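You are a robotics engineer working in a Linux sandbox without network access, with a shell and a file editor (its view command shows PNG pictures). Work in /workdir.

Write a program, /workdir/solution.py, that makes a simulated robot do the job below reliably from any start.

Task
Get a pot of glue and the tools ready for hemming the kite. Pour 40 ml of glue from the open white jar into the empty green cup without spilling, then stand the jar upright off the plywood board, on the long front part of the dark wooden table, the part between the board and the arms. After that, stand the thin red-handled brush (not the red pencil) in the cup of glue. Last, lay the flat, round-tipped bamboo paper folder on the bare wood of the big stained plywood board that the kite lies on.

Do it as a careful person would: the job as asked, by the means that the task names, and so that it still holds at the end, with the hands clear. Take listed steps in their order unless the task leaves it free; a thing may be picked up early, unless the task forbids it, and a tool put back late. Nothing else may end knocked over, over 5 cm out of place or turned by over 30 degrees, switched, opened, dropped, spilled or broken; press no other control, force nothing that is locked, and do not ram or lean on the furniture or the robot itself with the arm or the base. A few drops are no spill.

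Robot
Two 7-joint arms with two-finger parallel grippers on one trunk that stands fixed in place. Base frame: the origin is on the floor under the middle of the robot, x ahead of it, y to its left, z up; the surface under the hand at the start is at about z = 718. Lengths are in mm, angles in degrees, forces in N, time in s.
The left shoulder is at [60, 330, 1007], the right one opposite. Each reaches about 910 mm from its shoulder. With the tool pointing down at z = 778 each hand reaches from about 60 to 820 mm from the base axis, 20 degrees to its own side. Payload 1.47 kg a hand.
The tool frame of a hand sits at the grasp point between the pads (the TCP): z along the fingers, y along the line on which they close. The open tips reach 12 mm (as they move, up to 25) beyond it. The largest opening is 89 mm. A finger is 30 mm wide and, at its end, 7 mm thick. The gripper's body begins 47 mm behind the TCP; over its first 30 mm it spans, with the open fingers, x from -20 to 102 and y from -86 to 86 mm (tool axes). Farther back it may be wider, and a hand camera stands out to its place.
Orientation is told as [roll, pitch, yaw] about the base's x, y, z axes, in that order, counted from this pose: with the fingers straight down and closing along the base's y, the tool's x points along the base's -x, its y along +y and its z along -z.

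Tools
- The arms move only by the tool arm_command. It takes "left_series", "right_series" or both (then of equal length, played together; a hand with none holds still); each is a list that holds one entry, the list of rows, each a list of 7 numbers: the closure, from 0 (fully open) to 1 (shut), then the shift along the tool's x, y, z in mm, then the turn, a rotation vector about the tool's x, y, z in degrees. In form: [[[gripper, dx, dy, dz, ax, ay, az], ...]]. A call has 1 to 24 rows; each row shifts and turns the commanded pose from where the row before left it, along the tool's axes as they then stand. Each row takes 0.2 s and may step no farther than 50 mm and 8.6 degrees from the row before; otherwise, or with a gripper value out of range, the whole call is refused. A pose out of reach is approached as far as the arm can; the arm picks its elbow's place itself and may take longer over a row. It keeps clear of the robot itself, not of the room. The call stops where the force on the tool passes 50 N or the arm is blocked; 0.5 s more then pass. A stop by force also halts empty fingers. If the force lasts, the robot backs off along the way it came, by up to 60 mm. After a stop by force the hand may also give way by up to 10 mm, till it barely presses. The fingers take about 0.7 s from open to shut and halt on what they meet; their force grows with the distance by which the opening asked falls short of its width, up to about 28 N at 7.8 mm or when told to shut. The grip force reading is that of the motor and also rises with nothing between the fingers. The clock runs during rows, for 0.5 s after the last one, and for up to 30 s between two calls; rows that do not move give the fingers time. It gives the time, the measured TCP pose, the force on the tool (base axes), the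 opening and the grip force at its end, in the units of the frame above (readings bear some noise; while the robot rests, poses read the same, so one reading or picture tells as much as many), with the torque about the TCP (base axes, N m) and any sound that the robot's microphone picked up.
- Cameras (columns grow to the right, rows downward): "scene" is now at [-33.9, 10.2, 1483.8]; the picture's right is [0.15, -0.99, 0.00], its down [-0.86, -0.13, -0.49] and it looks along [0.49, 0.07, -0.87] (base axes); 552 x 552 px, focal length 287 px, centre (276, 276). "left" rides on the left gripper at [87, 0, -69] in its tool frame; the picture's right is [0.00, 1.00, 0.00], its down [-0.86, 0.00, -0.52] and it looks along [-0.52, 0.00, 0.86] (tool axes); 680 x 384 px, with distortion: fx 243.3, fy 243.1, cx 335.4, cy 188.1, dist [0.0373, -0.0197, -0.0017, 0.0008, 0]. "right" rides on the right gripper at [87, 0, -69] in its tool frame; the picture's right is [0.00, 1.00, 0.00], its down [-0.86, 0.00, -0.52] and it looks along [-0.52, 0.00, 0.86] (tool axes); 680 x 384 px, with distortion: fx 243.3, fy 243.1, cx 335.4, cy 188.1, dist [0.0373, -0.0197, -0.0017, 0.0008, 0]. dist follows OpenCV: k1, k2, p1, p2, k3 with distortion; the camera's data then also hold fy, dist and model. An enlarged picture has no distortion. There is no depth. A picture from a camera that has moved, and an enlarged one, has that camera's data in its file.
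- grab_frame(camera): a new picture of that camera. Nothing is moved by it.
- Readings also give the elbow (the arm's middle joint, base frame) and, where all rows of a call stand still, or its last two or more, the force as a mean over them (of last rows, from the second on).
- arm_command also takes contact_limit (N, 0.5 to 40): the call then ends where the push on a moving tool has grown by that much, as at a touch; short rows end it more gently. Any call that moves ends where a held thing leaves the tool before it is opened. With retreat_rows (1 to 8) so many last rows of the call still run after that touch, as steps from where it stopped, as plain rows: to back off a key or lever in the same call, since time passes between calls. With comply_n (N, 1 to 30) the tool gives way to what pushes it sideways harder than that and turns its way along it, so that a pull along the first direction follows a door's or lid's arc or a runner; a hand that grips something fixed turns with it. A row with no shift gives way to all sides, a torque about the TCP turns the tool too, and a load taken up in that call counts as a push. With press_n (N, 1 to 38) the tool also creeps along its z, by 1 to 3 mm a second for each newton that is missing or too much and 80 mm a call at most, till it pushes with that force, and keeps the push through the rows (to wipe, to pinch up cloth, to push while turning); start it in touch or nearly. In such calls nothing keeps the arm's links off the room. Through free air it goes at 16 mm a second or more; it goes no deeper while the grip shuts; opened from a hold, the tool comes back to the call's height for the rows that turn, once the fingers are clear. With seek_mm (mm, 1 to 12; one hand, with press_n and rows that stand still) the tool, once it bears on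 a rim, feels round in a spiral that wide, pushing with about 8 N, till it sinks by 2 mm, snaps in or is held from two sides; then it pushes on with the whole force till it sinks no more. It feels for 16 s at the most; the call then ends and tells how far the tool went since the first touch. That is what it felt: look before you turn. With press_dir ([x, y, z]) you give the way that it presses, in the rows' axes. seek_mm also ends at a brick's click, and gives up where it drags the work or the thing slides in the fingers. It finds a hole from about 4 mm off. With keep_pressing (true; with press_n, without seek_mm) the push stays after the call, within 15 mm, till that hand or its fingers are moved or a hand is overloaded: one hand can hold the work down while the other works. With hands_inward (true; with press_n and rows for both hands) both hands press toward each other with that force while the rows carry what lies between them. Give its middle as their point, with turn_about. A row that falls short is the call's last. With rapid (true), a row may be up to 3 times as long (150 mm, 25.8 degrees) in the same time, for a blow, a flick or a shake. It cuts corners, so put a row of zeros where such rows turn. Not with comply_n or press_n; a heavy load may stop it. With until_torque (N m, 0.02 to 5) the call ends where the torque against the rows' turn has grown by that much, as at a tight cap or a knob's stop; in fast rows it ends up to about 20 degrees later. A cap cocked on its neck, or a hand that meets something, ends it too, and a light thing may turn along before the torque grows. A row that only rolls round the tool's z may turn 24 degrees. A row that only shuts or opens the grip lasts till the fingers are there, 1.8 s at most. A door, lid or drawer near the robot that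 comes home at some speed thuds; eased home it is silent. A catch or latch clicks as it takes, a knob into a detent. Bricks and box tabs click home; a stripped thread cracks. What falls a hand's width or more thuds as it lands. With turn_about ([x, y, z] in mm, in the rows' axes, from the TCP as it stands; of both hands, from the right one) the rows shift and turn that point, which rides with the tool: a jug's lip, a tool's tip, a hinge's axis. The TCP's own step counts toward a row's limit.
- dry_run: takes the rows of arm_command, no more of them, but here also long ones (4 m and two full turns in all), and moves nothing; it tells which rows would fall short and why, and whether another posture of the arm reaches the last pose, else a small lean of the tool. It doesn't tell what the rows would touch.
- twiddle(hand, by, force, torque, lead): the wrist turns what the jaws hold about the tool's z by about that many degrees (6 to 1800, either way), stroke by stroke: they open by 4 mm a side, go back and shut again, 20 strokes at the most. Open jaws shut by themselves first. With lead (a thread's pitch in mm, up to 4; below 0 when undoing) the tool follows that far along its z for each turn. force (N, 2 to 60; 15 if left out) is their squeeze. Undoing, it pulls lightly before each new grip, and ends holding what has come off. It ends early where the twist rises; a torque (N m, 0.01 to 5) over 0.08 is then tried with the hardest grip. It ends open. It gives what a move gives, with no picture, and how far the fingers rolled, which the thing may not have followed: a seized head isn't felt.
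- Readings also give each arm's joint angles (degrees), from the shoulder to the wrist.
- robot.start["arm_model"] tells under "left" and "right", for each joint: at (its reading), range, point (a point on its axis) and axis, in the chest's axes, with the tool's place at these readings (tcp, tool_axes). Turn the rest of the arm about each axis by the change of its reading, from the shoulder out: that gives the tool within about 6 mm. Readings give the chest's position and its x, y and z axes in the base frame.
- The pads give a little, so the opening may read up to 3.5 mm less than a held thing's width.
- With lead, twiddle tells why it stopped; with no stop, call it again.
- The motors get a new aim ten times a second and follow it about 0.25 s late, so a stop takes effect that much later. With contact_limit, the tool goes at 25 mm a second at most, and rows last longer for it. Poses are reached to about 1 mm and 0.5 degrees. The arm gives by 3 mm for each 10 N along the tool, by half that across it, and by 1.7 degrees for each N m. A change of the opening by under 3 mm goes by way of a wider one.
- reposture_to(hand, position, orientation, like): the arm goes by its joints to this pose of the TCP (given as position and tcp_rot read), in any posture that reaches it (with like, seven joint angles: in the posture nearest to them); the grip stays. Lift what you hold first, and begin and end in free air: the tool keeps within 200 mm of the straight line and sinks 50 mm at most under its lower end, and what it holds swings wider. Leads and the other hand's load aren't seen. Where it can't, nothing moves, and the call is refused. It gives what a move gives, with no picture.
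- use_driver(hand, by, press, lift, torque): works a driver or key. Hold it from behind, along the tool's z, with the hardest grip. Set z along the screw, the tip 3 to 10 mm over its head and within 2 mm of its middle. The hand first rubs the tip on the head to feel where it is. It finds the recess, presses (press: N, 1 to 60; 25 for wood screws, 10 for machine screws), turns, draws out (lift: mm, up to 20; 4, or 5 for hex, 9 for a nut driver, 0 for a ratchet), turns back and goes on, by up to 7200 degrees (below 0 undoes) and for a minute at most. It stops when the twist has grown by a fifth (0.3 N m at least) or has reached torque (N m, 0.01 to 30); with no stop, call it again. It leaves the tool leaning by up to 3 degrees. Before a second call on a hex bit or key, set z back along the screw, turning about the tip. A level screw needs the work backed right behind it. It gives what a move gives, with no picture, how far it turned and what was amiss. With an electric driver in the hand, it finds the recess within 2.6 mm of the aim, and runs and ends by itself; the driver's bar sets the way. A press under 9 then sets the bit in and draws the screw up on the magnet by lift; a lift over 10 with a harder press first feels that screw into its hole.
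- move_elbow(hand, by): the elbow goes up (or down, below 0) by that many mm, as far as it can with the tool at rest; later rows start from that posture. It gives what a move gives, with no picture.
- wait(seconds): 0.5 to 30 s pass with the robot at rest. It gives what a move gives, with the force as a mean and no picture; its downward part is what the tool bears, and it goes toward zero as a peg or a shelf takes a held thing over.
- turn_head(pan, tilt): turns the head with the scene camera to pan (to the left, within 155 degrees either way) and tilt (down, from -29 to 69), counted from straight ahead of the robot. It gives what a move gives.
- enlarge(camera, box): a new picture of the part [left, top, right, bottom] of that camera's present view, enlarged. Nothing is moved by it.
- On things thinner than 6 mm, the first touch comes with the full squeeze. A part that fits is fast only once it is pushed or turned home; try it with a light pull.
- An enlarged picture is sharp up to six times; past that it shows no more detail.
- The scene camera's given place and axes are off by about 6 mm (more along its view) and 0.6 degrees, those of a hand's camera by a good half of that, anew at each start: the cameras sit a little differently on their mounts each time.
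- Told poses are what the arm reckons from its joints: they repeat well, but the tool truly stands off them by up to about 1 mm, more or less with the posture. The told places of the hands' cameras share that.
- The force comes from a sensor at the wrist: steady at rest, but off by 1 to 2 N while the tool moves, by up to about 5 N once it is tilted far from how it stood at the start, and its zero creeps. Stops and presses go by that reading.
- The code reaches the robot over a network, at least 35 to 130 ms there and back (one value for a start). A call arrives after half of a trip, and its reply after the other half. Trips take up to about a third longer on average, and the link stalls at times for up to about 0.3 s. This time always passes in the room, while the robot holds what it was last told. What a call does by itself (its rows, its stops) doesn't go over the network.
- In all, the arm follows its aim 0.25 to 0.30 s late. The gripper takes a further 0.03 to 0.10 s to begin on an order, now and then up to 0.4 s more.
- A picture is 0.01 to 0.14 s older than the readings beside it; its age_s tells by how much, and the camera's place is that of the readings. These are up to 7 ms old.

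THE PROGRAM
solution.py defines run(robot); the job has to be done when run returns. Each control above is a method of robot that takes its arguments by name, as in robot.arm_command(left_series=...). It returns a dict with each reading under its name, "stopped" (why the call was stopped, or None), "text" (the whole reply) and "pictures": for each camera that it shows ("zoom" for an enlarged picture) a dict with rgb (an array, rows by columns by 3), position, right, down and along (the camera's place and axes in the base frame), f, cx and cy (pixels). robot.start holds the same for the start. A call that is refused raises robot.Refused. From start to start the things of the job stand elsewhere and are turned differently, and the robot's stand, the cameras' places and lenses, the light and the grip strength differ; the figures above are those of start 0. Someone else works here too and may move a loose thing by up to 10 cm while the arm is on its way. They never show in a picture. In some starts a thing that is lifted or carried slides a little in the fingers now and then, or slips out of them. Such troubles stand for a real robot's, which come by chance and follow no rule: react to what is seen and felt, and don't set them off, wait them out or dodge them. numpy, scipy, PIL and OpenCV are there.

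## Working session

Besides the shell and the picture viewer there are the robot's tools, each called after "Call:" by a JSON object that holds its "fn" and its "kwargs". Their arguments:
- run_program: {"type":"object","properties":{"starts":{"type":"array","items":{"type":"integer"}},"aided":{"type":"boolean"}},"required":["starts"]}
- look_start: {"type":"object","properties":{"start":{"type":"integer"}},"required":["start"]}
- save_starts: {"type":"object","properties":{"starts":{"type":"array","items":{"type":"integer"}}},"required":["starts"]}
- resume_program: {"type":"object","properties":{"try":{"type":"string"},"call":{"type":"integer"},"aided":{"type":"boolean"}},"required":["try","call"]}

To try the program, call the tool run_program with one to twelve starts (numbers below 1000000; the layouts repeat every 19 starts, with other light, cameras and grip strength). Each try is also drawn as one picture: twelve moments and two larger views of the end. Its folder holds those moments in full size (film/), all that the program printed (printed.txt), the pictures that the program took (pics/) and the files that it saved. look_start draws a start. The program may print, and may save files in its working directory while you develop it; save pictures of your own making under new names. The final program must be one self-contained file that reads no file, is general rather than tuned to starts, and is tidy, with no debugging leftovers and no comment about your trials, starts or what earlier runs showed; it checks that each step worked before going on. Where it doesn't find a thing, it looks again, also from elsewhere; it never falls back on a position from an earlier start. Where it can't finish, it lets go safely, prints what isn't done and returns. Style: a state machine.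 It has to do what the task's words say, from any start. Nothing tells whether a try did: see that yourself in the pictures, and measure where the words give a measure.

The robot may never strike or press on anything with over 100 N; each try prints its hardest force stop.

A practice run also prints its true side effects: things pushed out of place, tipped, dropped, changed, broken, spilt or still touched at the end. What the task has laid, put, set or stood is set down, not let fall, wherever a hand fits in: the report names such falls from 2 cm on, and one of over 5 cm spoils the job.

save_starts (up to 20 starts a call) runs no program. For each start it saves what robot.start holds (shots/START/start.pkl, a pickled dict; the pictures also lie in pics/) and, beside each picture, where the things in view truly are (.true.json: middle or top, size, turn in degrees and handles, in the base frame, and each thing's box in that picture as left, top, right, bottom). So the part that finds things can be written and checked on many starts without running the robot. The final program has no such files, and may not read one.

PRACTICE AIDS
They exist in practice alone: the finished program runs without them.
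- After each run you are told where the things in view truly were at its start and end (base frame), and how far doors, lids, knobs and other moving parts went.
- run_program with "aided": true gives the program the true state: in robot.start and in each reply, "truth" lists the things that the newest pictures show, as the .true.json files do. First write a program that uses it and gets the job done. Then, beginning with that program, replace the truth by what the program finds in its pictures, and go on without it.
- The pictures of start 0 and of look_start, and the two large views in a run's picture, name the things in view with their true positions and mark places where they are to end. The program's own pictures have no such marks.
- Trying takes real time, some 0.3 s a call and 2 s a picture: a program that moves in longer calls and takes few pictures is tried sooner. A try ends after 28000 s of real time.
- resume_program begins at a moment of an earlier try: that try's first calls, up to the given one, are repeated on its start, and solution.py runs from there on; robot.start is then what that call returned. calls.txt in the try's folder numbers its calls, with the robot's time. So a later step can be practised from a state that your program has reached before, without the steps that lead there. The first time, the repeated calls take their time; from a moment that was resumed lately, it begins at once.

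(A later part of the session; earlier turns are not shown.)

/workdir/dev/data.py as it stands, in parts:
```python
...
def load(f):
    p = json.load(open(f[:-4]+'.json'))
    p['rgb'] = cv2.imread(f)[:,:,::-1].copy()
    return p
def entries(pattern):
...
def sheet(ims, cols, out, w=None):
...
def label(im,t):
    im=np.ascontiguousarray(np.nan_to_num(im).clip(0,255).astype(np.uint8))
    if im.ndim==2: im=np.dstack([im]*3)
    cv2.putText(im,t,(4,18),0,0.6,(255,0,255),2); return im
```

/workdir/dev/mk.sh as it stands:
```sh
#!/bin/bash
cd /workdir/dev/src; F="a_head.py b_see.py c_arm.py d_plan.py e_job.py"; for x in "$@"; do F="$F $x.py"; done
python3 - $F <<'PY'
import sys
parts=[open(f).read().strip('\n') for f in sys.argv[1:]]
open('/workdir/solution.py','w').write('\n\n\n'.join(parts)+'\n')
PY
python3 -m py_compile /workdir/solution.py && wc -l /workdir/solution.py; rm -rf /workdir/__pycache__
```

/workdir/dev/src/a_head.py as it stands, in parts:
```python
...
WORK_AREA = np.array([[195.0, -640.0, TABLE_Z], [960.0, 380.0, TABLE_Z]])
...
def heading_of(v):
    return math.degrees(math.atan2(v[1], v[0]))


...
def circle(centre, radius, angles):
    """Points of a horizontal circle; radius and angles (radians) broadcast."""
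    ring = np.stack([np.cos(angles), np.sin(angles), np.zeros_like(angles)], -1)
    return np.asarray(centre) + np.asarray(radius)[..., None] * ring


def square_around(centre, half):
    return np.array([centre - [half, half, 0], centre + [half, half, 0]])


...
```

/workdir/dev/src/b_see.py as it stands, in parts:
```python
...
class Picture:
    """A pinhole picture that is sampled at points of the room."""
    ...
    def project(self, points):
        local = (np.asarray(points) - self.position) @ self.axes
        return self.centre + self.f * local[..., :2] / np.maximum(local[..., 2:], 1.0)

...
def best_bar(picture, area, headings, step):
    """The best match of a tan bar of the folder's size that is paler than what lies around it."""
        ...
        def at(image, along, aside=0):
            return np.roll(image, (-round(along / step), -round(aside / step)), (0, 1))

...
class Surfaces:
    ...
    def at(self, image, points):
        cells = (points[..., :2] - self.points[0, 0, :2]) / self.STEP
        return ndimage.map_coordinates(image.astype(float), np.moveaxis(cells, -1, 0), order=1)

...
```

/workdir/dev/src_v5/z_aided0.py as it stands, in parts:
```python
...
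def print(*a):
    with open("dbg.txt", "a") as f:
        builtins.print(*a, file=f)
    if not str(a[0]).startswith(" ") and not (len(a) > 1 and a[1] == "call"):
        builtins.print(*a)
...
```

Call:
{"fn": "run_program", "kwargs": {"starts": [212,213,214,215,216,217,218,219,220,221,222,223]}}

```text
start 212: the program ran to its end; ended at 180 s after 152 calls; force stops 0; side effects: none; picture: runs/028_start212/film.png
truly, at the start (base frame, mm): glue jar middle [808.0, 20.0, 766.0], turned 102.0 degrees; rinse cup middle [417.0, 80.0, 761.0], turned 58.0 degrees; bench front leaf top [375.0, 97.0, 718.0], turned -90.0 degrees; glue brush middle [661.0, -213.0, 723.0], turned 78.0 degrees; bamboo paper folder middle [511.0, 93.0, 721.0], turned -101.0 degrees; plywood work board top [910.0, -180.0, 720.0], turned -90.0 degrees; paper offcut middle [490.0, -287.0, 720.0], its own corners [[468.0, -248.0, 718.0], [478.0, -300.0, 722.0], [507.0, -330.0, 718.0], [499.0, -226.0, 718.0]], 100% lying open; paper offcut middle [522.0, -253.0, 719.0], its own corners [[500.0, -223.0, 718.0], [469.0, -246.0, 718.0], [558.0, -286.0, 718.0], [555.0, -253.0, 718.0]], 100% lying open; paper offcut middle [552.0, -220.0, 719.0], its own corners [[532.0, -207.0, 723.0], [535.0, -244.0, 719.0], [567.0, -255.0, 718.0], [568.0, -196.0, 718.0]], 100% lying open; paper offcut middle [547.0, -314.0, 720.0], its own corners [[542.0, -289.0, 718.0], [533.0, -330.0, 718.0], [558.0, -323.0, 720.0], [559.0, -303.0, 718.0]], 100% lying open; paper offcut middle [523.0, -335.0, 720.0], its own corners [[502.0, -327.0, 719.0], [507.0, -337.0, 719.0], [545.0, -350.0, 718.0], [531.0, -328.0, 718.0]], 100% lying open; paper offcut middle [485.0, -358.0, 720.0], its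 own corners [[449.0, -344.0, 718.0], [460.0, -370.0, 718.0], [494.0, -373.0, 721.0], [518.0, -345.0, 718.0]], 100% lying open; line spool middle [505.0, -428.0, 738.0], turned -70.0 degrees; small open bag middle [505.0, -428.0, 734.0]; paper scrap middle [713.0, -67.0, 721.0], its own corners [[700.0, -63.0, 720.0], [715.0, -80.0, 720.0], [724.0, -74.0, 720.0], [712.0, -53.0, 720.0]], 100% lying open
truly, at the end (base frame, mm): glue jar middle [259.0, 317.0, 764.0], turned 144.0 degrees; rinse cup middle [417.0, 80.0, 761.0], turned 58.0 degrees; bench front leaf top [375.0, 97.0, 718.0], turned -90.0 degrees; glue brush middle [397.0, 93.0, 793.0], turned -34.0 degrees; bamboo paper folder middle [673.0, -188.0, 723.0], turned -91.0 degrees; plywood work board top [910.0, -180.0, 720.0], turned -90.0 degrees; thread spool middle [485.0, 570.0, 739.0], turned -90.0 degrees; clothes peg middle [495.0, 640.0, 723.0], turned -70.0 degrees; clothes peg middle [570.0, 650.0, 723.0], turned -20.0 degrees; pencil middle [630.0, 590.0, 722.0], turned -2.0 degrees; line spool middle [505.0, -428.0, 738.0], turned -70.0 degrees; small open bag middle [505.0, -428.0, 734.0]
All done; the level of the glue in the cup reads 43 ml.
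END t 177.0

start 213: the program ran to its end; ended at 166 s after 163 calls; force stops 0; side effects: none; picture: runs/028_start213/film.png
truly, at the start (base frame, mm): glue jar middle [703.0, -32.0, 766.0], turned 21.0 degrees; rinse cup middle [528.0, 18.0, 761.0], turned -101.0 degrees; bench front leaf top [375.0, 47.0, 718.0], turned -90.0 degrees; glue brush middle [673.0, -248.0, 723.0], turned -85.0 degrees; bamboo paper folder middle [378.0, -330.0, 721.0], turned -99.0 degrees; plywood work board top [910.0, -230.0, 720.0], turned -90.0 degrees; thread spool middle [485.0, 520.0, 739.0], turned -90.0 degrees; paper offcut middle [490.0, -337.0, 720.0], its own corners [[468.0, -298.0, 718.0], [478.0, -350.0, 722.0], [507.0, -380.0, 718.0], [499.0, -276.0, 718.0]], 100% lying open; paper offcut middle [522.0, -303.0, 719.0], its own corners [[500.0, -273.0, 718.0], [469.0, -296.0, 718.0], [558.0, -336.0, 718.0], [555.0, -303.0, 718.0]], 100% lying open; paper offcut middle [485.0, -408.0, 720.0], its own corners [[449.0, -394.0, 718.0], [460.0, -420.0, 718.0], [494.0, -423.0, 721.0], [518.0, -395.0, 718.0]], 100% lying open; clothes peg middle [495.0, 590.0, 723.0], turned -70.0 degrees; paper offcut middle [552.0, -270.0, 719.0], its own corners [[532.0, -257.0, 723.0], [535.0, -294.0, 719.0], [567.0, -305.0, 718.0], [568.0, -246.0, 718.0]], 100% lying open; paper offcut middle [523.0, -385.0, 720.0], its own corners [[502.0, -377.0, 719.0], [507.0, -387.0, 719.0], [545.0, -400.0, 718.0], [531.0, -378.0, 718.0]], 100% lying open; paper offcut middle [547.0, -364.0, 720.0], its own corners [[542.0, -339.0, 718.0], [533.0, -380.0, 718.0], [558.0, -373.0, 720.0], [559.0, -353.0, 718.0]], 100% lying open
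truly, at the end (base frame, mm): glue jar middle [388.0, 221.0, 764.0], turned 40.0 degrees; rinse cup middle [528.0, 18.0, 761.0], turned -101.0 degrees; bench front leaf top [375.0, 47.0, 718.0], turned -90.0 degrees; glue brush middle [512.0, 37.0, 793.0], turned -46.0 degrees; bamboo paper folder middle [672.0, -26.0, 723.0], turned -120.0 degrees; plywood work board top [910.0, -230.0, 720.0], turned -90.0 degrees; clothes peg middle [495.0, 590.0, 723.0], turned -70.0 degrees; thread spool middle [485.0, 520.0, 739.0], turned -90.0 degrees; clothes peg middle [570.0, 600.0, 723.0], turned -20.0 degrees; line spool middle [505.0, -478.0, 738.0], turned -70.0 degrees; small open bag middle [505.0, -478.0, 734.0]; pencil middle [630.0, 540.0, 722.0], turned -2.0 degrees
All done; the level of the glue in the cup reads 47 ml.
END t 162.9

start 214: the program ran to its end; ended at 173 s after 154 calls; force stops 0; side effects: none; picture: runs/028_start214/film.png
truly, at the start (base frame, mm): glue jar middle [817.0, -54.0, 766.0], turned -58.0 degrees; rinse cup middle [557.0, -12.0, 761.0], turned -158.0 degrees; bench front leaf top [375.0, 47.0, 718.0], turned -90.0 degrees; glue brush middle [695.0, -368.0, 723.0], turned -69.0 degrees; bamboo paper folder middle [369.0, 30.0, 721.0], turned -177.0 degrees; plywood work board top [910.0, -230.0, 720.0], turned -90.0 degrees; paper offcut middle [490.0, -337.0, 720.0], its own corners [[468.0, -298.0, 718.0], [478.0, -350.0, 722.0], [507.0, -380.0, 718.0], [499.0, -276.0, 718.0]], 100% lying open; paper offcut middle [522.0, -303.0, 719.0], its own corners [[500.0, -273.0, 718.0], [469.0, -296.0, 718.0], [558.0, -336.0, 718.0], [555.0, -303.0, 718.0]], 100% lying open; paper offcut middle [552.0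, -270.0, 719.0], its own corners [[532.0, -257.0, 723.0], [535.0, -294.0, 719.0], [567.0, -305.0, 718.0], [568.0, -246.0, 718.0]], 100% lying open; paper offcut middle [485.0, -408.0, 720.0], its own corners [[449.0, -394.0, 718.0], [460.0, -420.0, 718.0], [494.0, -423.0, 721.0], [518.0, -395.0, 718.0]], 100% lying open; paper offcut middle [523.0, -385.0, 720.0], its own corners [[502.0, -377.0, 719.0], [507.0, -387.0, 719.0], [545.0, -400.0, 718.0], [531.0, -378.0, 718.0]], 100% lying open; paper offcut middle [547.0, -364.0, 720.0], its own corners [[542.0, -339.0, 718.0], [533.0, -380.0, 718.0], [558.0, -373.0, 720.0], [559.0, -353.0, 718.0]], 100% lying open; line spool middle [505.0, -478.0, 738.0], turned -70.0 degrees; small open bag middle [505.0, -478.0, 734.0]
truly, at the end (base frame, mm): glue jar middle [418.0, 252.0, 764.0], turned -23.0 degrees; rinse cup middle [557.0, -12.0, 761.0], turned -158.0 degrees; bench front leaf top [375.0, 47.0, 718.0], turned -90.0 degrees; glue brush middle [551.0, 12.0, 793.0], turned -76.0 degrees; bamboo paper folder middle [692.0, -246.0, 723.0], turned -120.0 degrees; plywood work board top [910.0, -230.0, 720.0], turned -90.0 degrees; clothes peg middle [495.0, 590.0, 723.0], turned -70.0 degrees; thread spool middle [485.0, 520.0, 739.0], turned -90.0 degrees; clothes peg middle [570.0, 600.0, 723.0], turned -20.0 degrees; line spool middle [505.0, -478.0, 738.0], turned -70.0 degrees; small open bag middle [505.0, -478.0, 734.0]; pencil middle [630.0, 540.0, 722.0], turned -2.0 degrees
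All done; the level of the glue in the cup reads 44 ml.
END t 169.4

start 215: the program ran to its end; ended at 196 s after 171 calls; force stops 0; side effects: none; picture: runs/028_start215/film.png
truly, at the start (base frame, mm): glue jar middle [817.0, -104.0, 766.0], turned -58.0 degrees; rinse cup middle [474.0, -81.0, 761.0], turned 92.0 degrees; bench front leaf top [375.0, -3.0, 718.0], turned -90.0 degrees; glue brush middle [678.0, -75.0, 723.0], turned -83.0 degrees; bamboo paper folder middle [322.0, -359.0, 721.0], turned -144.0 degrees; plywood work board top [910.0, -280.0, 720.0], turned -90.0 degrees; paper offcut middle [490.0, -387.0, 720.0], its own corners [[468.0, -348.0, 718.0], [478.0, -400.0, 722.0], [507.0, -430.0, 718.0], [499.0, -326.0, 718.0]], 100% lying open; paper offcut middle [522.0, -353.0, 719.0], its own corners [[500.0, -323.0, 718.0], [469.0, -346.0, 718.0], [558.0, -386.0, 718.0], [555.0, -353.0, 718.0]], 100% lying open; paper offcut middle [552.0, -320.0, 719.0], its own corners [[532.0, -307.0, 723.0], [535.0, -344.0, 719.0], [567.0, -355.0, 718.0], [568.0, -296.0, 718.0]], 100% lying open; paper offcut middle [547.0, -414.0, 720.0], its own corners [[542.0, -389.0, 718.0], [533.0, -430.0, 718.0], [558.0, -423.0, 720.0], [559.0, -403.0, 718.0]], 100% lying open; paper offcut middle [523.0, -435.0, 720.0], its own corners [[502.0, -427.0, 719.0], [507.0, -437.0, 719.0], [545.0, -450.0, 718.0], [531.0, -428.0, 718.0]], 100% lying open; paper offcut middle [485.0, -458.0, 720.0], its own corners [[449.0, -444.0, 718.0], [460.0, -470.0, 718.0], [494.0, -473.0, 721.0], [518.0, -445.0, 718.0]], 100% lying open; line spool middle [505.0, -528.0, 738.0], turned -70.0 degrees; small open bag middle [505.0, -528.0, 734.0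]
truly, at the end (base frame, mm): glue jar middle [287.0, 136.0, 764.0], turned 0.0 degrees; rinse cup middle [474.0, -81.0, 761.0], turned 93.0 degrees; bench front leaf top [375.0, -3.0, 718.0], turned -90.0 degrees; glue brush middle [465.0, -103.0, 793.0], turned 64.0 degrees; bamboo paper folder middle [697.0, -294.0, 723.0], turned -120.0 degrees; plywood work board top [910.0, -280.0, 720.0], turned -90.0 degrees; line spool middle [505.0, -528.0, 738.0], turned -70.0 degrees; small open bag middle [505.0, -528.0, 734.0]; clothes peg middle [495.0, 540.0, 723.0], turned -70.0 degrees; thread spool middle [485.0, 470.0, 739.0], turned -90.0 degrees; clothes peg middle [570.0, 550.0, 723.0], turned -20.0 degrees; paper offcut middle [485.0, -458.0, 720.0], its own corners [[449.0, -444.0, 718.0], [460.0, -470.0, 718.0], [494.0, -473.0, 721.0], [518.0, -445.0, 718.0]], 100% lying open; paper offcut middle [523.0, -435.0, 720.0], its own corners [[502.0, -427.0, 719.0], [507.0, -437.0, 719.0], [545.0, -450.0, 718.0], [531.0, -428.0, 718.0]], 100% lying open
TAKE_BRUSH: the brush does not show where it was
All done; the level of the glue in the cup reads 41 ml.
END t 193.0

start 216: the program ran to its end; ended at 166 s after 146 calls; force stops 0; side effects: none; picture: runs/028_start216/film.png
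truly, at the start (base frame, mm): glue jar middle [794.0, -37.0, 766.0], turned 76.0 degrees; rinse cup middle [366.0, -5.0, 761.0], turned 159.0 degrees; bench front leaf top [375.0, 47.0, 718.0], turned -90.0 degrees; glue brush middle [656.0, -344.0, 723.0], turned -40.0 degrees; bamboo paper folder middle [264.0, -219.0, 721.0], turned -37.0 degrees; plywood work board top [910.0, -230.0, 720.0], turned -90.0 degrees; paper offcut middle [490.0, -337.0, 720.0], its own corners [[468.0, -298.0, 718.0], [478.0, -350.0, 722.0], [507.0, -380.0, 718.0], [499.0, -276.0, 718.0]], 100% lying open; paper offcut middle [522.0, -303.0, 719.0], its own corners [[500.0, -273.0, 718.0], [469.0, -296.0, 718.0], [558.0, -336.0, 718.0], [555.0, -303.0, 718.0]], 100% lying open; paper offcut middle [552.0, -270.0, 719.0], its own corners [[532.0, -257.0, 723.0], [535.0, -294.0, 719.0], [567.0, -305.0, 718.0], [568.0, -246.0, 718.0]], 100% lying open; paper offcut middle [485.0, -408.0, 720.0], its own corners [[449.0, -394.0, 718.0], [460.0, -420.0, 718.0], [494.0, -423.0, 721.0], [518.0, -395.0, 718.0]], 100% lying open; paper offcut middle [523.0, -385.0, 720.0], its own corners [[502.0, -377.0, 719.0], [507.0, -387.0, 719.0], [545.0, -400.0, 718.0], [531.0, -378.0, 718.0]], 100% lying open; paper offcut middle [547.0, -364.0, 720.0], its own corners [[542.0, -339.0, 718.0], [533.0, -380.0, 718.0], [558.0, -373.0, 720.0], [559.0, -353.0, 718.0]], 100% lying open
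truly, at the end (base frame, mm): glue jar middle [354.0, 223.0, 764.0], turned 168.0 degrees; rinse cup middle [366.0, -5.0, 761.0], turned 159.0 degrees; bench front leaf top [375.0, 47.0, 718.0], turned -90.0 degrees; glue brush middle [357.0, 17.0, 793.0], turned -65.0 degrees; bamboo paper folder middle [689.0, -28.0, 723.0], turned -120.0 degrees; plywood work board top [910.0, -230.0, 720.0], turned -90.0 degrees; clothes peg middle [495.0, 590.0, 723.0], turned -70.0 degrees; thread spool middle [485.0, 520.0, 739.0], turned -90.0 degrees; clothes peg middle [570.0, 600.0, 723.0], turned -20.0 degrees; line spool middle [505.0, -478.0, 738.0], turned -70.0 degrees; small open bag middle [505.0, -478.0, 734.0]; pencil middle [630.0, 540.0, 722.0], turned -2.0 degrees
All done; the level of the glue in the cup reads 50 ml.
END t 163.7

start 217: the program ran to its end; ended at 193 s after 181 calls; force stops 0; side effects: none; picture: runs/028_start217/film.png
truly, at the start (base frame, mm): glue jar middle [769.0, -28.0, 766.0], turned 46.0 degrees; rinse cup middle [501.0, -2.0, 761.0], turned -142.0 degrees; bench front leaf top [375.0, 47.0, 718.0], turned -90.0 degrees; glue brush middle [659.0, -314.0, 723.0], turned 91.0 degrees; bamboo paper folder middle [441.0, -195.0, 721.0], turned -107.0 degrees; plywood work board top [910.0, -230.0, 720.0], turned -90.0 degrees; paper offcut middle [490.0, -337.0, 720.0], its own corners [[468.0, -298.0, 718.0], [478.0, -350.0, 722.0], [507.0, -380.0, 718.0], [499.0, -276.0, 718.0]], 100% lying open
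truly, at the end (base frame, mm): glue jar middle [321.0, 159.0, 764.0], turned 94.0 degrees; rinse cup middle [501.0, -2.0, 761.0], turned -142.0 degrees; bench front leaf top [375.0, 47.0, 718.0], turned -90.0 degrees; glue brush middle [502.0, 23.0, 793.0], turned -88.0 degrees; bamboo paper folder middle [692.0, -24.0, 723.0], turned -120.0 degrees; plywood work board top [910.0, -230.0, 720.0], turned -90.0 degrees; clothes peg middle [495.0, 590.0, 723.0], turned -70.0 degrees; thread spool middle [485.0, 520.0, 739.0], turned -90.0 degrees; clothes peg middle [570.0, 600.0, 723.0], turned -20.0 degrees; line spool middle [505.0, -478.0, 738.0], turned -70.0 degrees; small open bag middle [505.0, -478.0, 734.0]; pencil middle [630.0, 540.0, 722.0], turned -2.0 degrees
TAKE_BRUSH: the brush does not show where it was
All done; the level of the glue in the cup reads 40 ml.
END t 190.4

start 218: the program ran to its end; ended at 172 s after 156 calls; force stops 0; side effects: none; picture: runs/028_start218/film.png
truly, at the start (base frame, mm): glue jar middle [786.0, 0.0, 766.0], turned 16.0 degrees; rinse cup middle [525.0, 17.0, 761.0], turned -53.0 degrees; bench front leaf top [375.0, 47.0, 718.0], turned -90.0 degrees; glue brush middle [649.0, -291.0, 723.0], turned 124.0 degrees; bamboo paper folder middle [311.0, -230.0, 721.0], turned -170.0 degrees; plywood work board top [910.0, -230.0, 720.0], turned -90.0 degrees; paper offcut middle [490.0, -337.0, 720.0], its own corners [[468.0, -298.0, 718.0], [478.0, -350.0, 722.0], [507.0, -380.0, 718.0], [499.0, -276.0, 718.0]], 100% lying open; paper offcut middle [522.0, -303.0, 719.0], its own corners [[500.0, -273.0, 718.0], [469.0, -296.0, 718.0], [558.0, -336.0, 718.0], [555.0, -303.0, 718.0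]], 100% lying open; paper offcut middle [552.0, -270.0, 719.0], its own corners [[532.0, -257.0, 723.0], [535.0, -294.0, 719.0], [567.0, -305.0, 718.0], [568.0, -246.0, 718.0]], 100% lying open; paper offcut middle [485.0, -408.0, 720.0], its own corners [[449.0, -394.0, 718.0], [460.0, -420.0, 718.0], [494.0, -423.0, 721.0], [518.0, -395.0, 718.0]], 100% lying open; paper offcut middle [523.0, -385.0, 720.0], its own corners [[502.0, -377.0, 719.0], [507.0, -387.0, 719.0], [545.0, -400.0, 718.0], [531.0, -378.0, 718.0]], 100% lying open; paper offcut middle [547.0, -364.0, 720.0], its own corners [[542.0, -339.0, 718.0], [533.0, -380.0, 718.0], [558.0, -373.0, 720.0], [559.0, -353.0, 718.0]], 100% lying open; line spool middle [505.0, -478.0, 738.0], turned -70.0 degrees; small open bag middle [505.0, -478.0, 734.0]
truly, at the end (base frame, mm): glue jar middle [353.0, 192.0, 764.0], turned 63.0 degrees; rinse cup middle [525.0, 17.0, 761.0], turned -53.0 degrees; bench front leaf top [375.0, 47.0, 718.0], turned -90.0 degrees; glue brush middle [505.0, 30.0, 794.0], turned -38.0 degrees; bamboo paper folder middle [692.0, -23.0, 723.0], turned -120.0 degrees; plywood work board top [910.0, -230.0, 720.0], turned -90.0 degrees; clothes peg middle [495.0, 590.0, 723.0], turned -70.0 degrees; thread spool middle [485.0, 520.0, 739.0], turned -90.0 degrees; clothes peg middle [570.0, 600.0, 723.0], turned -20.0 degrees; line spool middle [505.0, -478.0, 738.0], turned -70.0 degrees; small open bag middle [505.0, -478.0, 734.0]; pencil middle [630.0, 540.0, 722.0], turned -2.0 degrees
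All done; the level of the glue in the cup reads 46 ml.
END t 169.3

start 219: the program ran to its end; ended at 171 s after 154 calls; force stops 0; side effects: none; picture: runs/028_start219/film.png
truly, at the start (base frame, mm): glue jar middle [614.0, 0.0, 766.0], turned -36.0 degrees; rinse cup middle [495.0, 20.0, 761.0], turned 168.0 degrees; bench front leaf top [375.0, 97.0, 718.0], turned -90.0 degrees; glue brush middle [668.0, -268.0, 723.0], turned -108.0 degrees; bamboo paper folder middle [347.0, -256.0, 721.0], turned -157.0 degrees; plywood work board top [910.0, -180.0, 720.0], turned -90.0 degrees; paper offcut middle [490.0, -287.0, 720.0], its own corners [[468.0, -248.0, 718.0], [478.0, -300.0, 722.0], [507.0, -330.0, 718.0], [499.0, -226.0, 718.0]], 100% lying open; paper offcut middle [522.0, -253.0, 719.0], its own corners [[500.0, -223.0, 718.0], [469.0, -246.0, 718.0], [558.0, -286.0, 718.0], [555.0, -253.0, 718.0]], 100% lying open; paper offcut middle [485.0, -358.0, 720.0], its own corners [[449.0, -344.0, 718.0], [460.0, -370.0, 718.0], [494.0, -373.0, 721.0], [518.0, -345.0, 718.0]], 100% lying open; paper offcut middle [552.0, -220.0, 719.0], its own corners [[532.0, -207.0, 723.0], [535.0, -244.0, 719.0], [567.0, -255.0, 718.0], [568.0, -196.0, 718.0]], 100% lying open; paper offcut middle [523.0, -335.0, 720.0], its own corners [[502.0, -327.0, 719.0], [507.0, -337.0, 719.0], [545.0, -350.0, 718.0], [531.0, -328.0, 718.0]], 100% lying open; paper offcut middle [547.0, -314.0, 720.0], its own corners [[542.0, -289.0, 718.0], [533.0, -330.0, 718.0], [558.0, -323.0, 720.0], [559.0, -303.0, 718.0]], 100% lying open; line spool middle [505.0, -428.0, 738.0], turned -70.0 degrees; small open bag middle [505.0, -428.0, 734.0]
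truly, at the end (base frame, mm): glue jar middle [354.0, 254.0, 764.0], turned -54.0 degrees; rinse cup middle [495.0, 20.0, 761.0], turned 168.0 degrees; bench front leaf top [375.0, 97.0, 718.0], turned -90.0 degrees; glue brush middle [475.0, 35.0, 793.0], turned -41.0 degrees; bamboo paper folder middle [694.0, 18.0, 723.0], turned -120.0 degrees; plywood work board top [910.0, -180.0, 720.0], turned -90.0 degrees; thread spool middle [485.0, 570.0, 739.0], turned -90.0 degrees; clothes peg middle [495.0, 640.0, 723.0], turned -70.0 degrees; clothes peg middle [570.0, 650.0, 723.0], turned -20.0 degrees; pencil middle [630.0, 590.0, 722.0], turned -2.0 degrees; line spool middle [505.0, -428.0, 738.0], turned -70.0 degrees; small open bag middle [505.0, -428.0, 734.0]
All done; the level of the glue in the cup reads 41 ml.
END t 167.8

start 220: the program ran to its end; ended at 176 s after 159 calls; force stops 0; side effects: none; picture: runs/028_start220/film.png
truly, at the start (base frame, mm): glue jar middle [756.0, -33.0, 766.0], turned -54.0 degrees; rinse cup middle [504.0, -15.0, 761.0], turned 158.0 degrees; bench front leaf top [375.0, 47.0, 718.0], turned -90.0 degrees; glue brush middle [632.0, -151.0, 723.0], turned 68.0 degrees; bamboo paper folder middle [239.0, -169.0, 721.0], turned -41.0 degrees; plywood work board top [910.0, -230.0, 720.0], turned -90.0 degrees; paper offcut middle [490.0, -337.0, 720.0], its own corners [[468.0, -298.0, 718.0], [478.0, -350.0, 722.0], [507.0, -380.0, 718.0], [499.0, -276.0, 718.0]], 100% lying open; paper offcut middle [522.0, -303.0, 719.0], its own corners [[500.0, -273.0, 718.0], [469.0, -296.0, 718.0], [558.0, -336.0, 718.0], [555.0, -303.0, 718.0]], 100% lying open; paper offcut middle [552.0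, -270.0, 719.0], its own corners [[532.0, -257.0, 723.0], [535.0, -294.0, 719.0], [567.0, -305.0, 718.0], [568.0, -246.0, 718.0]], 100% lying open; paper offcut middle [485.0, -408.0, 720.0], its own corners [[449.0, -394.0, 718.0], [460.0, -420.0, 718.0], [494.0, -423.0, 721.0], [518.0, -395.0, 718.0]], 100% lying open; paper offcut middle [523.0, -385.0, 720.0], its own corners [[502.0, -377.0, 719.0], [507.0, -387.0, 719.0], [545.0, -400.0, 718.0], [531.0, -378.0, 718.0]], 100% lying open; paper offcut middle [547.0, -364.0, 720.0], its own corners [[542.0, -339.0, 718.0], [533.0, -380.0, 718.0], [558.0, -373.0, 720.0], [559.0, -353.0, 718.0]], 100% lying open; line spool middle [505.0, -478.0, 738.0], turned -70.0 degrees; small open bag middle [505.0, -478.0, 734.0]
truly, at the end (base frame, mm): glue jar middle [322.0, 158.0, 764.0], turned 2.0 degrees; rinse cup middle [504.0, -15.0, 761.0], turned 158.0 degrees; bench front leaf top [375.0, 47.0, 718.0], turned -90.0 degrees; glue brush middle [486.0, 1.0, 794.0], turned -42.0 degrees; bamboo paper folder middle [695.0, -244.0, 723.0], turned -90.0 degrees; plywood work board top [910.0, -230.0, 720.0], turned -90.0 degrees; clothes peg middle [495.0, 590.0, 723.0], turned -70.0 degrees; thread spool middle [485.0, 520.0, 739.0], turned -90.0 degrees; clothes peg middle [570.0, 600.0, 723.0], turned -20.0 degrees; line spool middle [505.0, -478.0, 738.0], turned -70.0 degrees; small open bag middle [505.0, -478.0, 734.0]; pencil middle [630.0, 540.0, 722.0], turned -2.0 degrees
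All done; the level of the glue in the cup reads 45 ml.
END t 172.8

start 221: the program ran to its end; ended at 173 s after 153 calls; force stops 0; side effects: none; picture: runs/028_start221/film.png
truly, at the start (base frame, mm): glue jar middle [659.0, -72.0, 766.0], turned 4.0 degrees; rinse cup middle [546.0, -3.0, 761.0], turned 172.0 degrees; bench front leaf top [375.0, 47.0, 718.0], turned -90.0 degrees; glue brush middle [645.0, -303.0, 723.0], turned 79.0 degrees; bamboo paper folder middle [438.0, -130.0, 721.0], turned 151.0 degrees; plywood work board top [910.0, -230.0, 720.0], turned -90.0 degrees
truly, at the end (base frame, mm): glue jar middle [354.0, 155.0, 764.0], turned 36.0 degrees; rinse cup middle [546.0, -3.0, 761.0], turned 172.0 degrees; bench front leaf top [375.0, 47.0, 718.0], turned -90.0 degrees; glue brush middle [533.0, 18.0, 793.0], turned -60.0 degrees; bamboo paper folder middle [673.0, -239.0, 723.0], turned 90.0 degrees; plywood work board top [910.0, -230.0, 720.0], turned -90.0 degrees; clothes peg middle [495.0, 590.0, 723.0], turned -70.0 degrees; thread spool middle [485.0, 520.0, 739.0], turned -90.0 degrees; clothes peg middle [570.0, 600.0, 723.0], turned -20.0 degrees; line spool middle [505.0, -478.0, 738.0], turned -70.0 degrees; small open bag middle [505.0, -478.0, 734.0]; pencil middle [630.0, 540.0, 722.0], turned -2.0 degrees
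All done; the level of the glue in the cup reads 42 ml.
END t 169.8

start 222: the program ran to its end; ended at 177 s after 150 calls; force stops 0; side effects: none; picture: runs/028_start222/film.png
truly, at the start (base frame, mm): glue jar middle [817.0, -54.0, 766.0], turned -58.0 degrees; rinse cup middle [519.0, -26.0, 761.0], turned 38.0 degrees; bench front leaf top [375.0, 47.0, 718.0], turned -90.0 degrees; glue brush middle [636.0, -218.0, 723.0], turned -79.0 degrees; bamboo paper folder middle [344.0, -85.0, 721.0], turned 57.0 degrees; plywood work board top [910.0, -230.0, 720.0], turned -90.0 degrees; paper offcut middle [490.0, -337.0, 720.0], its own corners [[468.0, -298.0, 718.0], [478.0, -350.0, 722.0], [507.0, -380.0, 718.0], [499.0, -276.0, 718.0]], 100% lying open; paper offcut middle [522.0, -303.0, 719.0], its own corners [[500.0, -273.0, 718.0], [469.0, -296.0, 718.0], [558.0, -336.0, 718.0], [555.0, -303.0, 718.0]], 100% lying open; paper offcut middle [552.0, -270.0, 719.0], its own corners [[532.0, -257.0, 723.0], [535.0, -294.0, 719.0], [567.0, -305.0, 718.0], [568.0, -246.0, 718.0]], 100% lying open; paper offcut middle [485.0, -408.0, 720.0], its own corners [[449.0, -394.0, 718.0], [460.0, -420.0, 718.0], [494.0, -423.0, 721.0], [518.0, -395.0, 718.0]], 100% lying open; paper offcut middle [547.0, -364.0, 720.0], its own corners [[542.0, -339.0, 718.0], [533.0, -380.0, 718.0], [558.0, -373.0, 720.0], [559.0, -353.0, 718.0]], 100% lying open; paper offcut middle [523.0, -385.0, 720.0], its own corners [[502.0, -377.0, 719.0], [507.0, -387.0, 719.0], [545.0, -400.0, 718.0], [531.0, -378.0, 718.0]], 100% lying open; line spool middle [505.0, -478.0, 738.0], turned -70.0 degrees; small open bag middle [505.0, -478.0, 734.0]
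truly, at the end (base frame, mm): glue jar middle [321.0, 162.0, 764.0], turned -6.0 degrees; rinse cup middle [519.0, -26.0, 761.0], turned 38.0 degrees; bench front leaf top [375.0, 47.0, 718.0], turned -90.0 degrees; glue brush middle [519.0, -2.0, 793.0], turned -91.0 degrees; bamboo paper folder middle [696.0, -237.0, 723.0], turned 60.0 degrees; plywood work board top [910.0, -230.0, 720.0], turned -90.0 degrees; clothes peg middle [495.0, 590.0, 723.0], turned -70.0 degrees; thread spool middle [485.0, 520.0, 739.0], turned -90.0 degrees; clothes peg middle [570.0, 600.0, 723.0], turned -20.0 degrees; line spool middle [505.0, -478.0, 738.0], turned -70.0 degrees; small open bag middle [505.0, -478.0, 734.0]; pencil middle [630.0, 540.0, 722.0], turned -2.0 degrees
All done; the level of the glue in the cup reads 42 ml.
END t 173.8

start 223: the program ran to its end; ended at 285 s after 227 calls; force stops 0; side effects: none; picture: runs/028_start223/film.png
truly, at the start (base frame, mm): glue jar middle [750.0, -33.0, 766.0], turned 152.0 degrees; rinse cup middle [325.0, -9.0, 761.0], turned 15.0 degrees; bench front leaf top [375.0, 47.0, 718.0], turned -90.0 degrees; glue brush middle [626.0, -157.0, 723.0], turned 81.0 degrees; bamboo paper folder middle [230.0, -267.0, 721.0], turned 78.0 degrees; plywood work board top [910.0, -230.0, 720.0], turned -90.0 degrees; paper offcut middle [490.0, -337.0, 720.0], its own corners [[468.0, -298.0, 718.0], [478.0, -350.0, 722.0], [507.0, -380.0, 718.0], [499.0, -276.0, 718.0]], 100% lying open; paper offcut middle [522.0, -303.0, 719.0], its own corners [[500.0, -273.0, 718.0], [469.0, -296.0, 718.0], [558.0, -336.0, 718.0], [555.0, -303.0, 718.0]], 100% lying open; paper offcut middle [552.0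, -270.0, 719.0], its own corners [[532.0, -257.0, 723.0], [535.0, -294.0, 719.0], [567.0, -305.0, 718.0], [568.0, -246.0, 718.0]], 100% lying open; paper offcut middle [485.0, -408.0, 720.0], its own corners [[449.0, -394.0, 718.0], [460.0, -420.0, 718.0], [494.0, -423.0, 721.0], [518.0, -395.0, 718.0]], 100% lying open; paper offcut middle [523.0, -385.0, 720.0], its own corners [[502.0, -377.0, 719.0], [507.0, -387.0, 719.0], [545.0, -400.0, 718.0], [531.0, -378.0, 718.0]], 100% lying open; paper offcut middle [547.0, -364.0, 720.0], its own corners [[542.0, -339.0, 718.0], [533.0, -380.0, 718.0], [558.0, -373.0, 720.0], [559.0, -353.0, 718.0]], 100% lying open; line spool middle [505.0, -478.0, 738.0], turned -70.0 degrees
truly, at the end (base frame, mm): glue jar middle [258.0, 254.0, 764.0], turned -115.0 degrees; rinse cup middle [325.0, -9.0, 761.0], turned 15.0 degrees; bench front leaf top [375.0, 47.0, 718.0], turned -90.0 degrees; glue brush middle [314.0, 13.0, 793.0], turned -60.0 degrees; bamboo paper folder middle [673.0, -241.0, 723.0], turned -90.0 degrees; plywood work board top [910.0, -230.0, 720.0], turned -90.0 degrees; clothes peg middle [495.0, 590.0, 723.0], turned -70.0 degrees; thread spool middle [485.0, 520.0, 739.0], turned -90.0 degrees; clothes peg middle [570.0, 600.0, 723.0], turned -20.0 degrees; line spool middle [505.0, -478.0, 738.0], turned -70.0 degrees; small open bag middle [505.0, -478.0, 734.0]; pencil middle [630.0, 540.0, 722.0], turned -2.0 degrees
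TAKE_FOLDER: the folder has moved
All done; the level of the glue in the cup reads 44 ml.
END t 282.4
```

```bash
cd /workdir; grep -A60 "^TAKE_FOLDER call" runs/028_start223/dbg.txt | cut -c1-170 | head -50; cat dev/src/z_exp7.py; for d in runs/027* runs/028*; do echo -n "$(basename $d): "; grep "level " $d/dbg.txt | grep -v "All done" | awk '{for(i=1;i<=NF;i++) if($i=="ml") printf "%s%s%s ", substr($3,1,1), $(i+1), ($(i+2)=="True"?"":"?")}'; grep "lens error" $d/dbg.txt | tail -1; done
```

```text
TAKE_FOLDER call 130 t 127.1 cpu 13 right [-59, 0, 14, 98, 0, 82, -45] w 38.1
   confirm 133 folder [ 228.7 -262.8]
   confirm 137 folder [ 230.  -265.1]
   stop 139 arm_command stopped in row 15 (left hand): the force on the tool changed by as much as  [229.6, -265.4, 740.4] [-0.6, -0.1, 0.4]
LAY_FOLDER call 143 t 156.3 cpu 20 left [73, 41, 2, 89, -1, 50, 153] w 22.1
   stop 147 arm_command stopped in row 13 (left hand): the force on the tool changed by as much as  [694.1, -2.6, 745.1] [-0.1, 0.2, 0.8]
SURVEY call 151 t 176.0 cpu 23 left [13, 37, 23, 68, -14, 77, -25] w 49.9
   glimpse 156 cup [325.2  -8.6]
   glimpse 157 jar [259.6 253.2]
   glimpse 158 folder None
TAKE_FOLDER call 165 t 191.2 cpu 30 left [-37, 1, -8, 98, 0, 82, -45] w 49.9
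TAKE_FOLDER: the folder has moved
RECOVER call 168 t 198.2 cpu 32 right [63, -30, 1, 146, 1, 64, -22] w 49.9
SURVEY call 168 t 198.2 cpu 32 right [63, -30, 1, 146, 1, 64, -22] w 49.9
   glimpse 173 cup [325.2  -8.6]
   glimpse 174 jar [259.5 253.3]
   glimpse 175 folder None
TAKE_FOLDER call 197 t 246.4 cpu 43 right [-40, 0, -5, 98, 0, 82, -45] w 49.9
   confirm 200 folder [693.7  -2.2]
   confirm 204 folder [694.1  -2.9]
   stop 206 arm_command stopped in row 13 (right hand): the force on the tool changed by as much as [694.0, -2.6, 743.5] [-0.5, -0.3, 1.2]
LAY_FOLDER call 210 t 265.5 cpu 44 right [26, 66, 2, 43, -2, 71, -92] w 22.1
   stop 213 arm_command stopped in row 14 (right hand): the force on the tool changed by as much as [673.0, -241.1, 745.8] [-0.1, -0.1, 0.6]
SURVEY call 217 t 278.6 cpu 44 right [11, 30, -4, 77, 2, 72, -83] w 49.9
   glimpse 222 cup [325.2  -8.6]
   glimpse 223 jar [259.6 253.2]
   glimpse 224 folder None
All done; the level of the glue in the cup reads 44 ml.
END t 282.4
_tilt = Job.tilt_jar
def tilt_jar(self, *tilts, **k):
    cup = self.things["cup"]
    if self.state in (State.POUR, State.CHECK_LEVEL):
        self.things["cup"] = Thing(cup.at - 100 * level(self.heading))
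    try:
        _tilt(self, *tilts, **k)
    finally:
        self.things["cup"] = cup
Job.tilt_jar = tilt_jar
_read = Job.read_level
def read_level(self):
    try:
        _read(self)
    except Setback:
        pass
    self.glue = 40.0 if self.state is State.CHECK_LEVEL else 0.0
    if self.state is State.POUR and len(self.tilts) == CASE.get("left"):
        print("R cut at", round(self.deepest_tilt, 1))
        CASE.clear()
        raise Setback("cut")
    return True
Job.read_level = read_level
_check = Job.check_level
def check_level(self):
    _check(self)
    self.right_jar()
    return State.DONE
Job.check_level = check_level
_run = run
def run(robot):
    global CASE
    CASE = {}
    _run(robot)

_watch = Job.watch_jar
def watch_jar(self):
    if self.state is State.POUR:
        self.see_jar()
    else:
        _watch(self)
Job.watch_jar = watch_jar
027_start200: B0.0 P0.0 P0.0 P0.0 P0.0 P0.0 P6.1 P8.3 P9.9 P20.3 P25.5 P32.0 P37.2 P36.7 C42.5    lens error [ 1.3  0.  -6.6] -1.7
027_start201: B0.0 P0.0 P0.0 P0.0 P0.0 P0.0 P0.0 P4.7 P8.9 P15.4 P21.9 P30.1 C42.1    lens error [-0.3 -0.   3.6] 2.2
027_start202: B0.2 P0.0 P0.0 P0.0 P0.0 P0.0 P61.1 P0.0 P0.0 P8.8 P21.7 P29.0 C39.5    lens error [ 0.6 -0.  -1.3] 0.7
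027_start203: B0.0 P0.1 P0.0 P1.0 P5.9 P10.2 P13.1 P22.2 P22.9 P27.4 P30.8 P34.9 P37.4 C39.2    lens error [ 0.5 -0.   2.9] 3.4
027_start204: B0.0 P0.8 P1.2 P1.3 P0.7 P0.7? P0.7? P0.0 P0.4 P5.0 P17.8 P27.4 P28.5 P32.8 C37.5    lens error [ 2.  -0.  -4.1] 1.7
027_start205: B0.0 P0.0 P0.0 P0.0 P11.0 P13.5 P17.7 P21.7 P25.0 P30.7 P34.8 P37.6 P41.1 C42.8    lens error [-0.5 -0.  -2.4] 1.9
027_start206: B0.2 P0.0 P0.0 P0.0 P0.0 P0.0 P0.0 P7.3 P13.1 P24.1 P29.3 P36.5 P38.6 C43.9    lens error [ 4.9  0.  -8.5] 2.9
027_start207: B0.0 P0.0 P0.0 P0.0 P0.0 P57.0 P0.0 P0.0 P12.8 P19.4 P31.4 P35.6 P36.4 P43.0 C46.0    lens error [ 1.7 -0.  -8. ] 0.7
027_start208: B0.2 P0.0 P0.0 P0.0 P0.0 P0.0 P6.7 P2.4 P7.8 P15.5 P22.3 P30.0 P31.1 C40.2    lens error [-1.   0.   2.9] -1.7
027_start209: B0.3 P0.8 P1.0 P0.0 P0.1 P19.1 P10.0 P20.1 P21.5 P32.8 P37.0 C45.1    lens error [ 2.7  0.  -7.3] -2.4
027_start210: B0.0 P0.0 P0.0 P0.0 P0.0 P0.0 P0.0 P3.7 P13.0 P20.8 P23.5 P31.3 C41.2    lens error [0.2 0.  2. ] -0.5
027_start211: B0.4 P1.0 P0.0 P0.0 P10.5 P14.1 P17.8 P23.4 P25.9 P28.8 P34.3 P36.4 P36.5 P36.8 C43.0    lens error [0.6 0.  0.3] -0.5
028_start212: B0.6 P0.0 P0.1 P3.1 P4.1 P7.0 P9.6 P12.5 P16.2 P23.6 P28.5 P33.2 C42.7    lens error [0. 0. 0.] -0.5
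028_start213: B0.0 P0.3 P0.0 P0.0 P0.0 P6.9 P7.5 P9.2 P21.2 P24.0 P26.4 P36.4 P45.4 C47.0    lens error [ 1.2 -0.  -1. ] 1.2
028_start214: B0.0 P0.0 P0.0 P0.0 P9.7 P5.5 P10.5 P18.7 P25.4 P28.2 P35.0 P38.3 C43.7    lens error [-2.  -0.   1.8] 2.2
028_start215: B0.0 P0.0 P0.0 P1.3 P1.2 P4.2 P9.9 P18.4 P27.3 P36.8 P38.1 P43.6 C41.4    lens error [ 4.4 -0.  -1.2] 2.2
028_start216: B0.6 P0.0 P0.0 P0.0 P11.8 P0.0 P0.0 P26.5 P37.7 P42.1 C50.1    lens error [ 7.2 -0.  -4.7] 0.5
028_start217: B0.0 P0.0 P3.6 P5.4 P9.1 P8.7 P8.8 P15.3 P21.3 P23.6 P29.3 P29.9 P37.2 C39.8    lens error [ 0.1 -0.   1.5] 0.5
028_start218: B1.0 P0.0 P0.0 P0.0 P0.0 P0.0 P3.4 P9.1 P15.7 P19.9 P31.5 P31.9 P36.0 C46.0    lens error [ 2.5 -0.  -0.5] 2.9
028_start219: B0.0 P0.0 P1.0 P0.9 P1.6 P1.6? P0.0 P5.3 P16.1 P21.5 P27.6 P37.3 C40.9    lens error [ 4.2  0.  -1.7] 0.0
028_start220: B0.0 P0.0 P0.0 P0.0 P0.0? P0.0 P0.0 P0.0 P3.2 P8.5 P22.2 P26.3 P36.6 P42.2 C44.8    lens error [ 3.5 -0.   0.8] 2.9
028_start221: B0.0 P0.5 P1.4 P2.9 P3.1 P3.1 P2.1 P23.6 P27.4 P34.1 P36.9 P38.2 C42.1    lens error [-1.8 -0.   2.2] 4.6
028_start222: B0.0 P0.0 P0.0 P0.0? P0.0 P5.6 P7.2 P15.7 P20.0 P28.9 P28.5 C42.3    lens error [ 4.8  0.  -1.4] 0.0
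028_start223: B0.0 P0.0 P0.0 P0.0 P0.0 P0.0 P0.1 P0.0 P2.0 P11.0 P23.5 P37.5 P40.0 P39.1 C43.5    lens error [ 3.8  0.  -2.6] -1.0
```

```bash
cd /workdir; cat > /tmp/c10.py <<'EOF'
import sys; sys.path.insert(0,'/workdir/dev')
from data import *
exec(''.join(open(f'/workdir/dev/src/{n}.py').read()+'\n' for n in ('a_head','b_see')))
ims=[]
for e in entries('028_start223'):
    if e['n']>=155 and e['state']=='SURVEY' or e['n']==168:
        f=[(n,r and np.round(r)) for n,a,r in e.get('finds',[]) if n=='folder']
        print(e['n'],e['camera'],e['k'],f)
        p=Picture(load(e['file']))
        if e['k']==1 or f and f[-1][1] is not None:
            area=WORK_AREA if e['k']==1 else np.array(e['finds'][-1][1])
            s,bar=best_bar(p,area,range(0,180,6),2.8); s2,bar2=best_bar(p, square_around(bar.at, 10), heading_of(bar.along) + np.arange(-4.5, 5, 1.5), 1)
            print('   ',round(s,2),round(s2,2),bar2.at.round(),round(heading_of(bar2.along)))
            im=p.rgb.copy(); cv2.circle(im,tuple(int(x) for x in p.project(bar2.at)),5,(255,0,0),1)
            ims.append(label(im,str(e['n'])))
sheet(ims[:6],3,'/tmp/map.png',w=1500)
EOF
python3 /tmp/c10.py; dev/mk.sh z_log z_exp7
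```

```text
155 scene 1 []
    0.28 0.28 [960.  88. 725.] 2
156 scene 2 []
157 scene 3 []
158 scene 4 [('folder', None)]
159 scene 5 [('folder', None)]
160 scene 6 [('folder', None)]
161 scene 7 [('folder', None)]
162 scene 8 [('folder', None)]
164 right 9 [('folder', array([198., -19., 725.]))]
    0.3 0.43 [198. -19. 725.] 86
168 right 0 [('folder', array([ 179., -199.,  725.]))]
    0.43 0.48 [ 180. -199.  725.] 90
171 scene 0 []
172 scene 1 []
    0.27 0.27 [960.  88. 725.] 2
173 scene 2 []
174 scene 3 []
175 scene 4 [('folder', None)]
176 scene 5 [('folder', None)]
177 scene 6 [('folder', None)]
178 scene 7 [('folder', None)]
179 scene 8 [('folder', None)]
181 right 9 [('folder', None)]
184 left 10 [('folder', None)]
187 right 11 [('folder', None)]
190 left 12 [('folder', None)]
193 right 13 [('folder', None)]
196 right 14 [('folder', array([696.,  -4., 725.]))]
    0.58 0.58 [696.  -5. 725.] 120
220 scene 0 []
221 scene 1 []
    0.28 0.28 [960.  88. 725.] 2
222 scene 2 []
223 scene 3 []
224 scene 4 [('folder', None)]
225 scene 5 [('folder', None)]
226 scene 6 [('folder', None)]
227 scene 7 [('folder', array([ 671., -241.,  725.]))]
    0.57 0.56 [ 652. -237.  725.] 90
1810 /workdir/solution.py
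```

View /tmp/map.png

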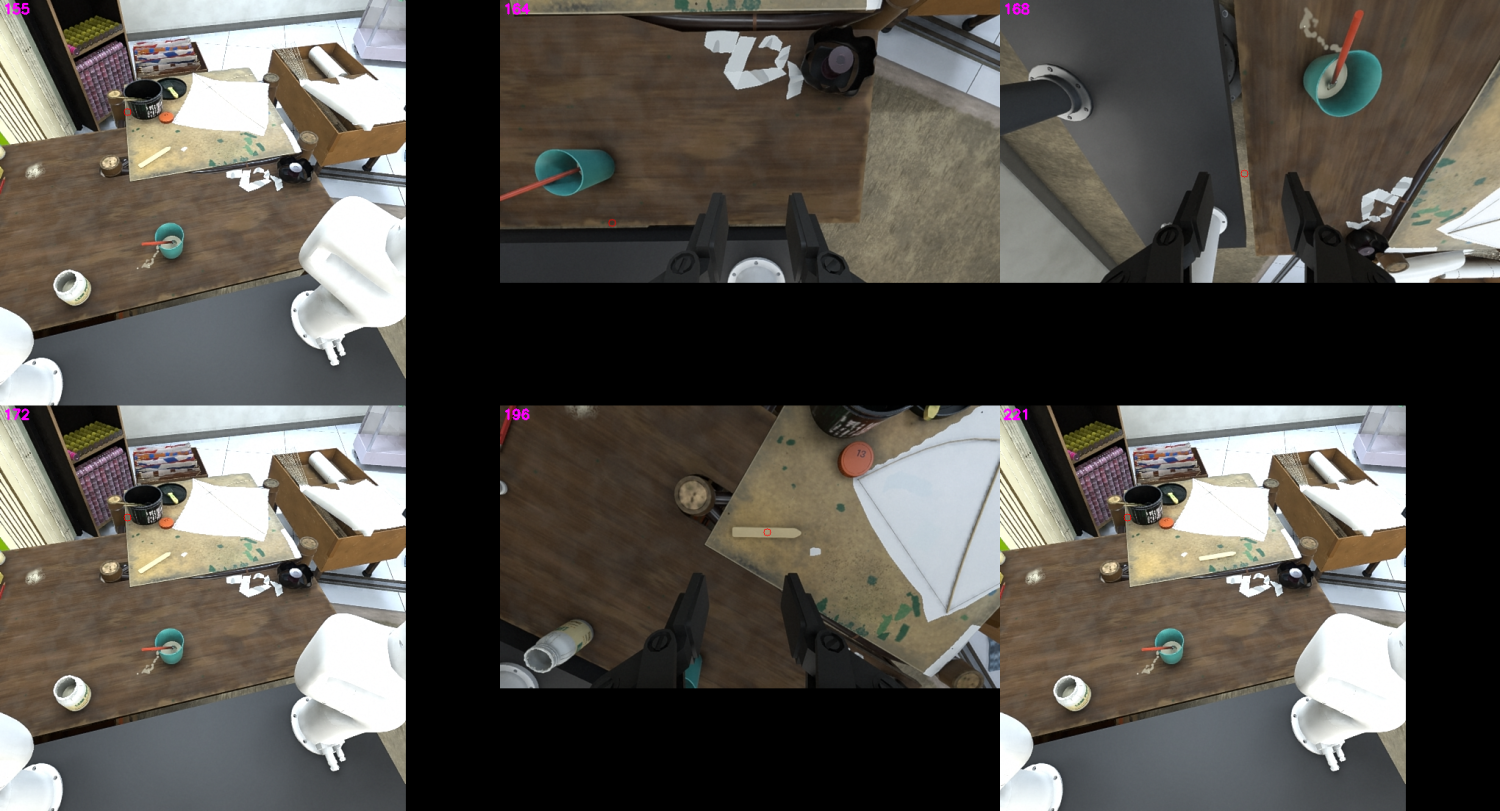

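```bash
cd /workdir; cat > dev/drips.py <<'EOF'
import sys; sys.path.insert(0,'/workdir/dev')
from data import *
from kin import truth
exec(''.join(open(f'/workdir/dev/src/{n}.py').read()+'\n' for n in ('a_head','b_see')))
ims={}
for e in entries(sys.argv[1]):
    if e['camera']=='scene' and e['state']=='SURVEY' and e['done']==2 and e['k']==2 and e['run'] not in ims:
        p=Picture(load(e['file'])); im=cv2.resize(p.rgb,(300,int(300*p.rgb.shape[0]/p.rgb.shape[1])),interpolation=cv2.INTER_AREA)
        ims[e['run']]=label(im[:270],e['run'][-3:])
sheet(list(ims.values()),6,'/tmp/map.png')
EOF
python3 dev/drips.py '02[78]*'
```

```text
(no output)
```

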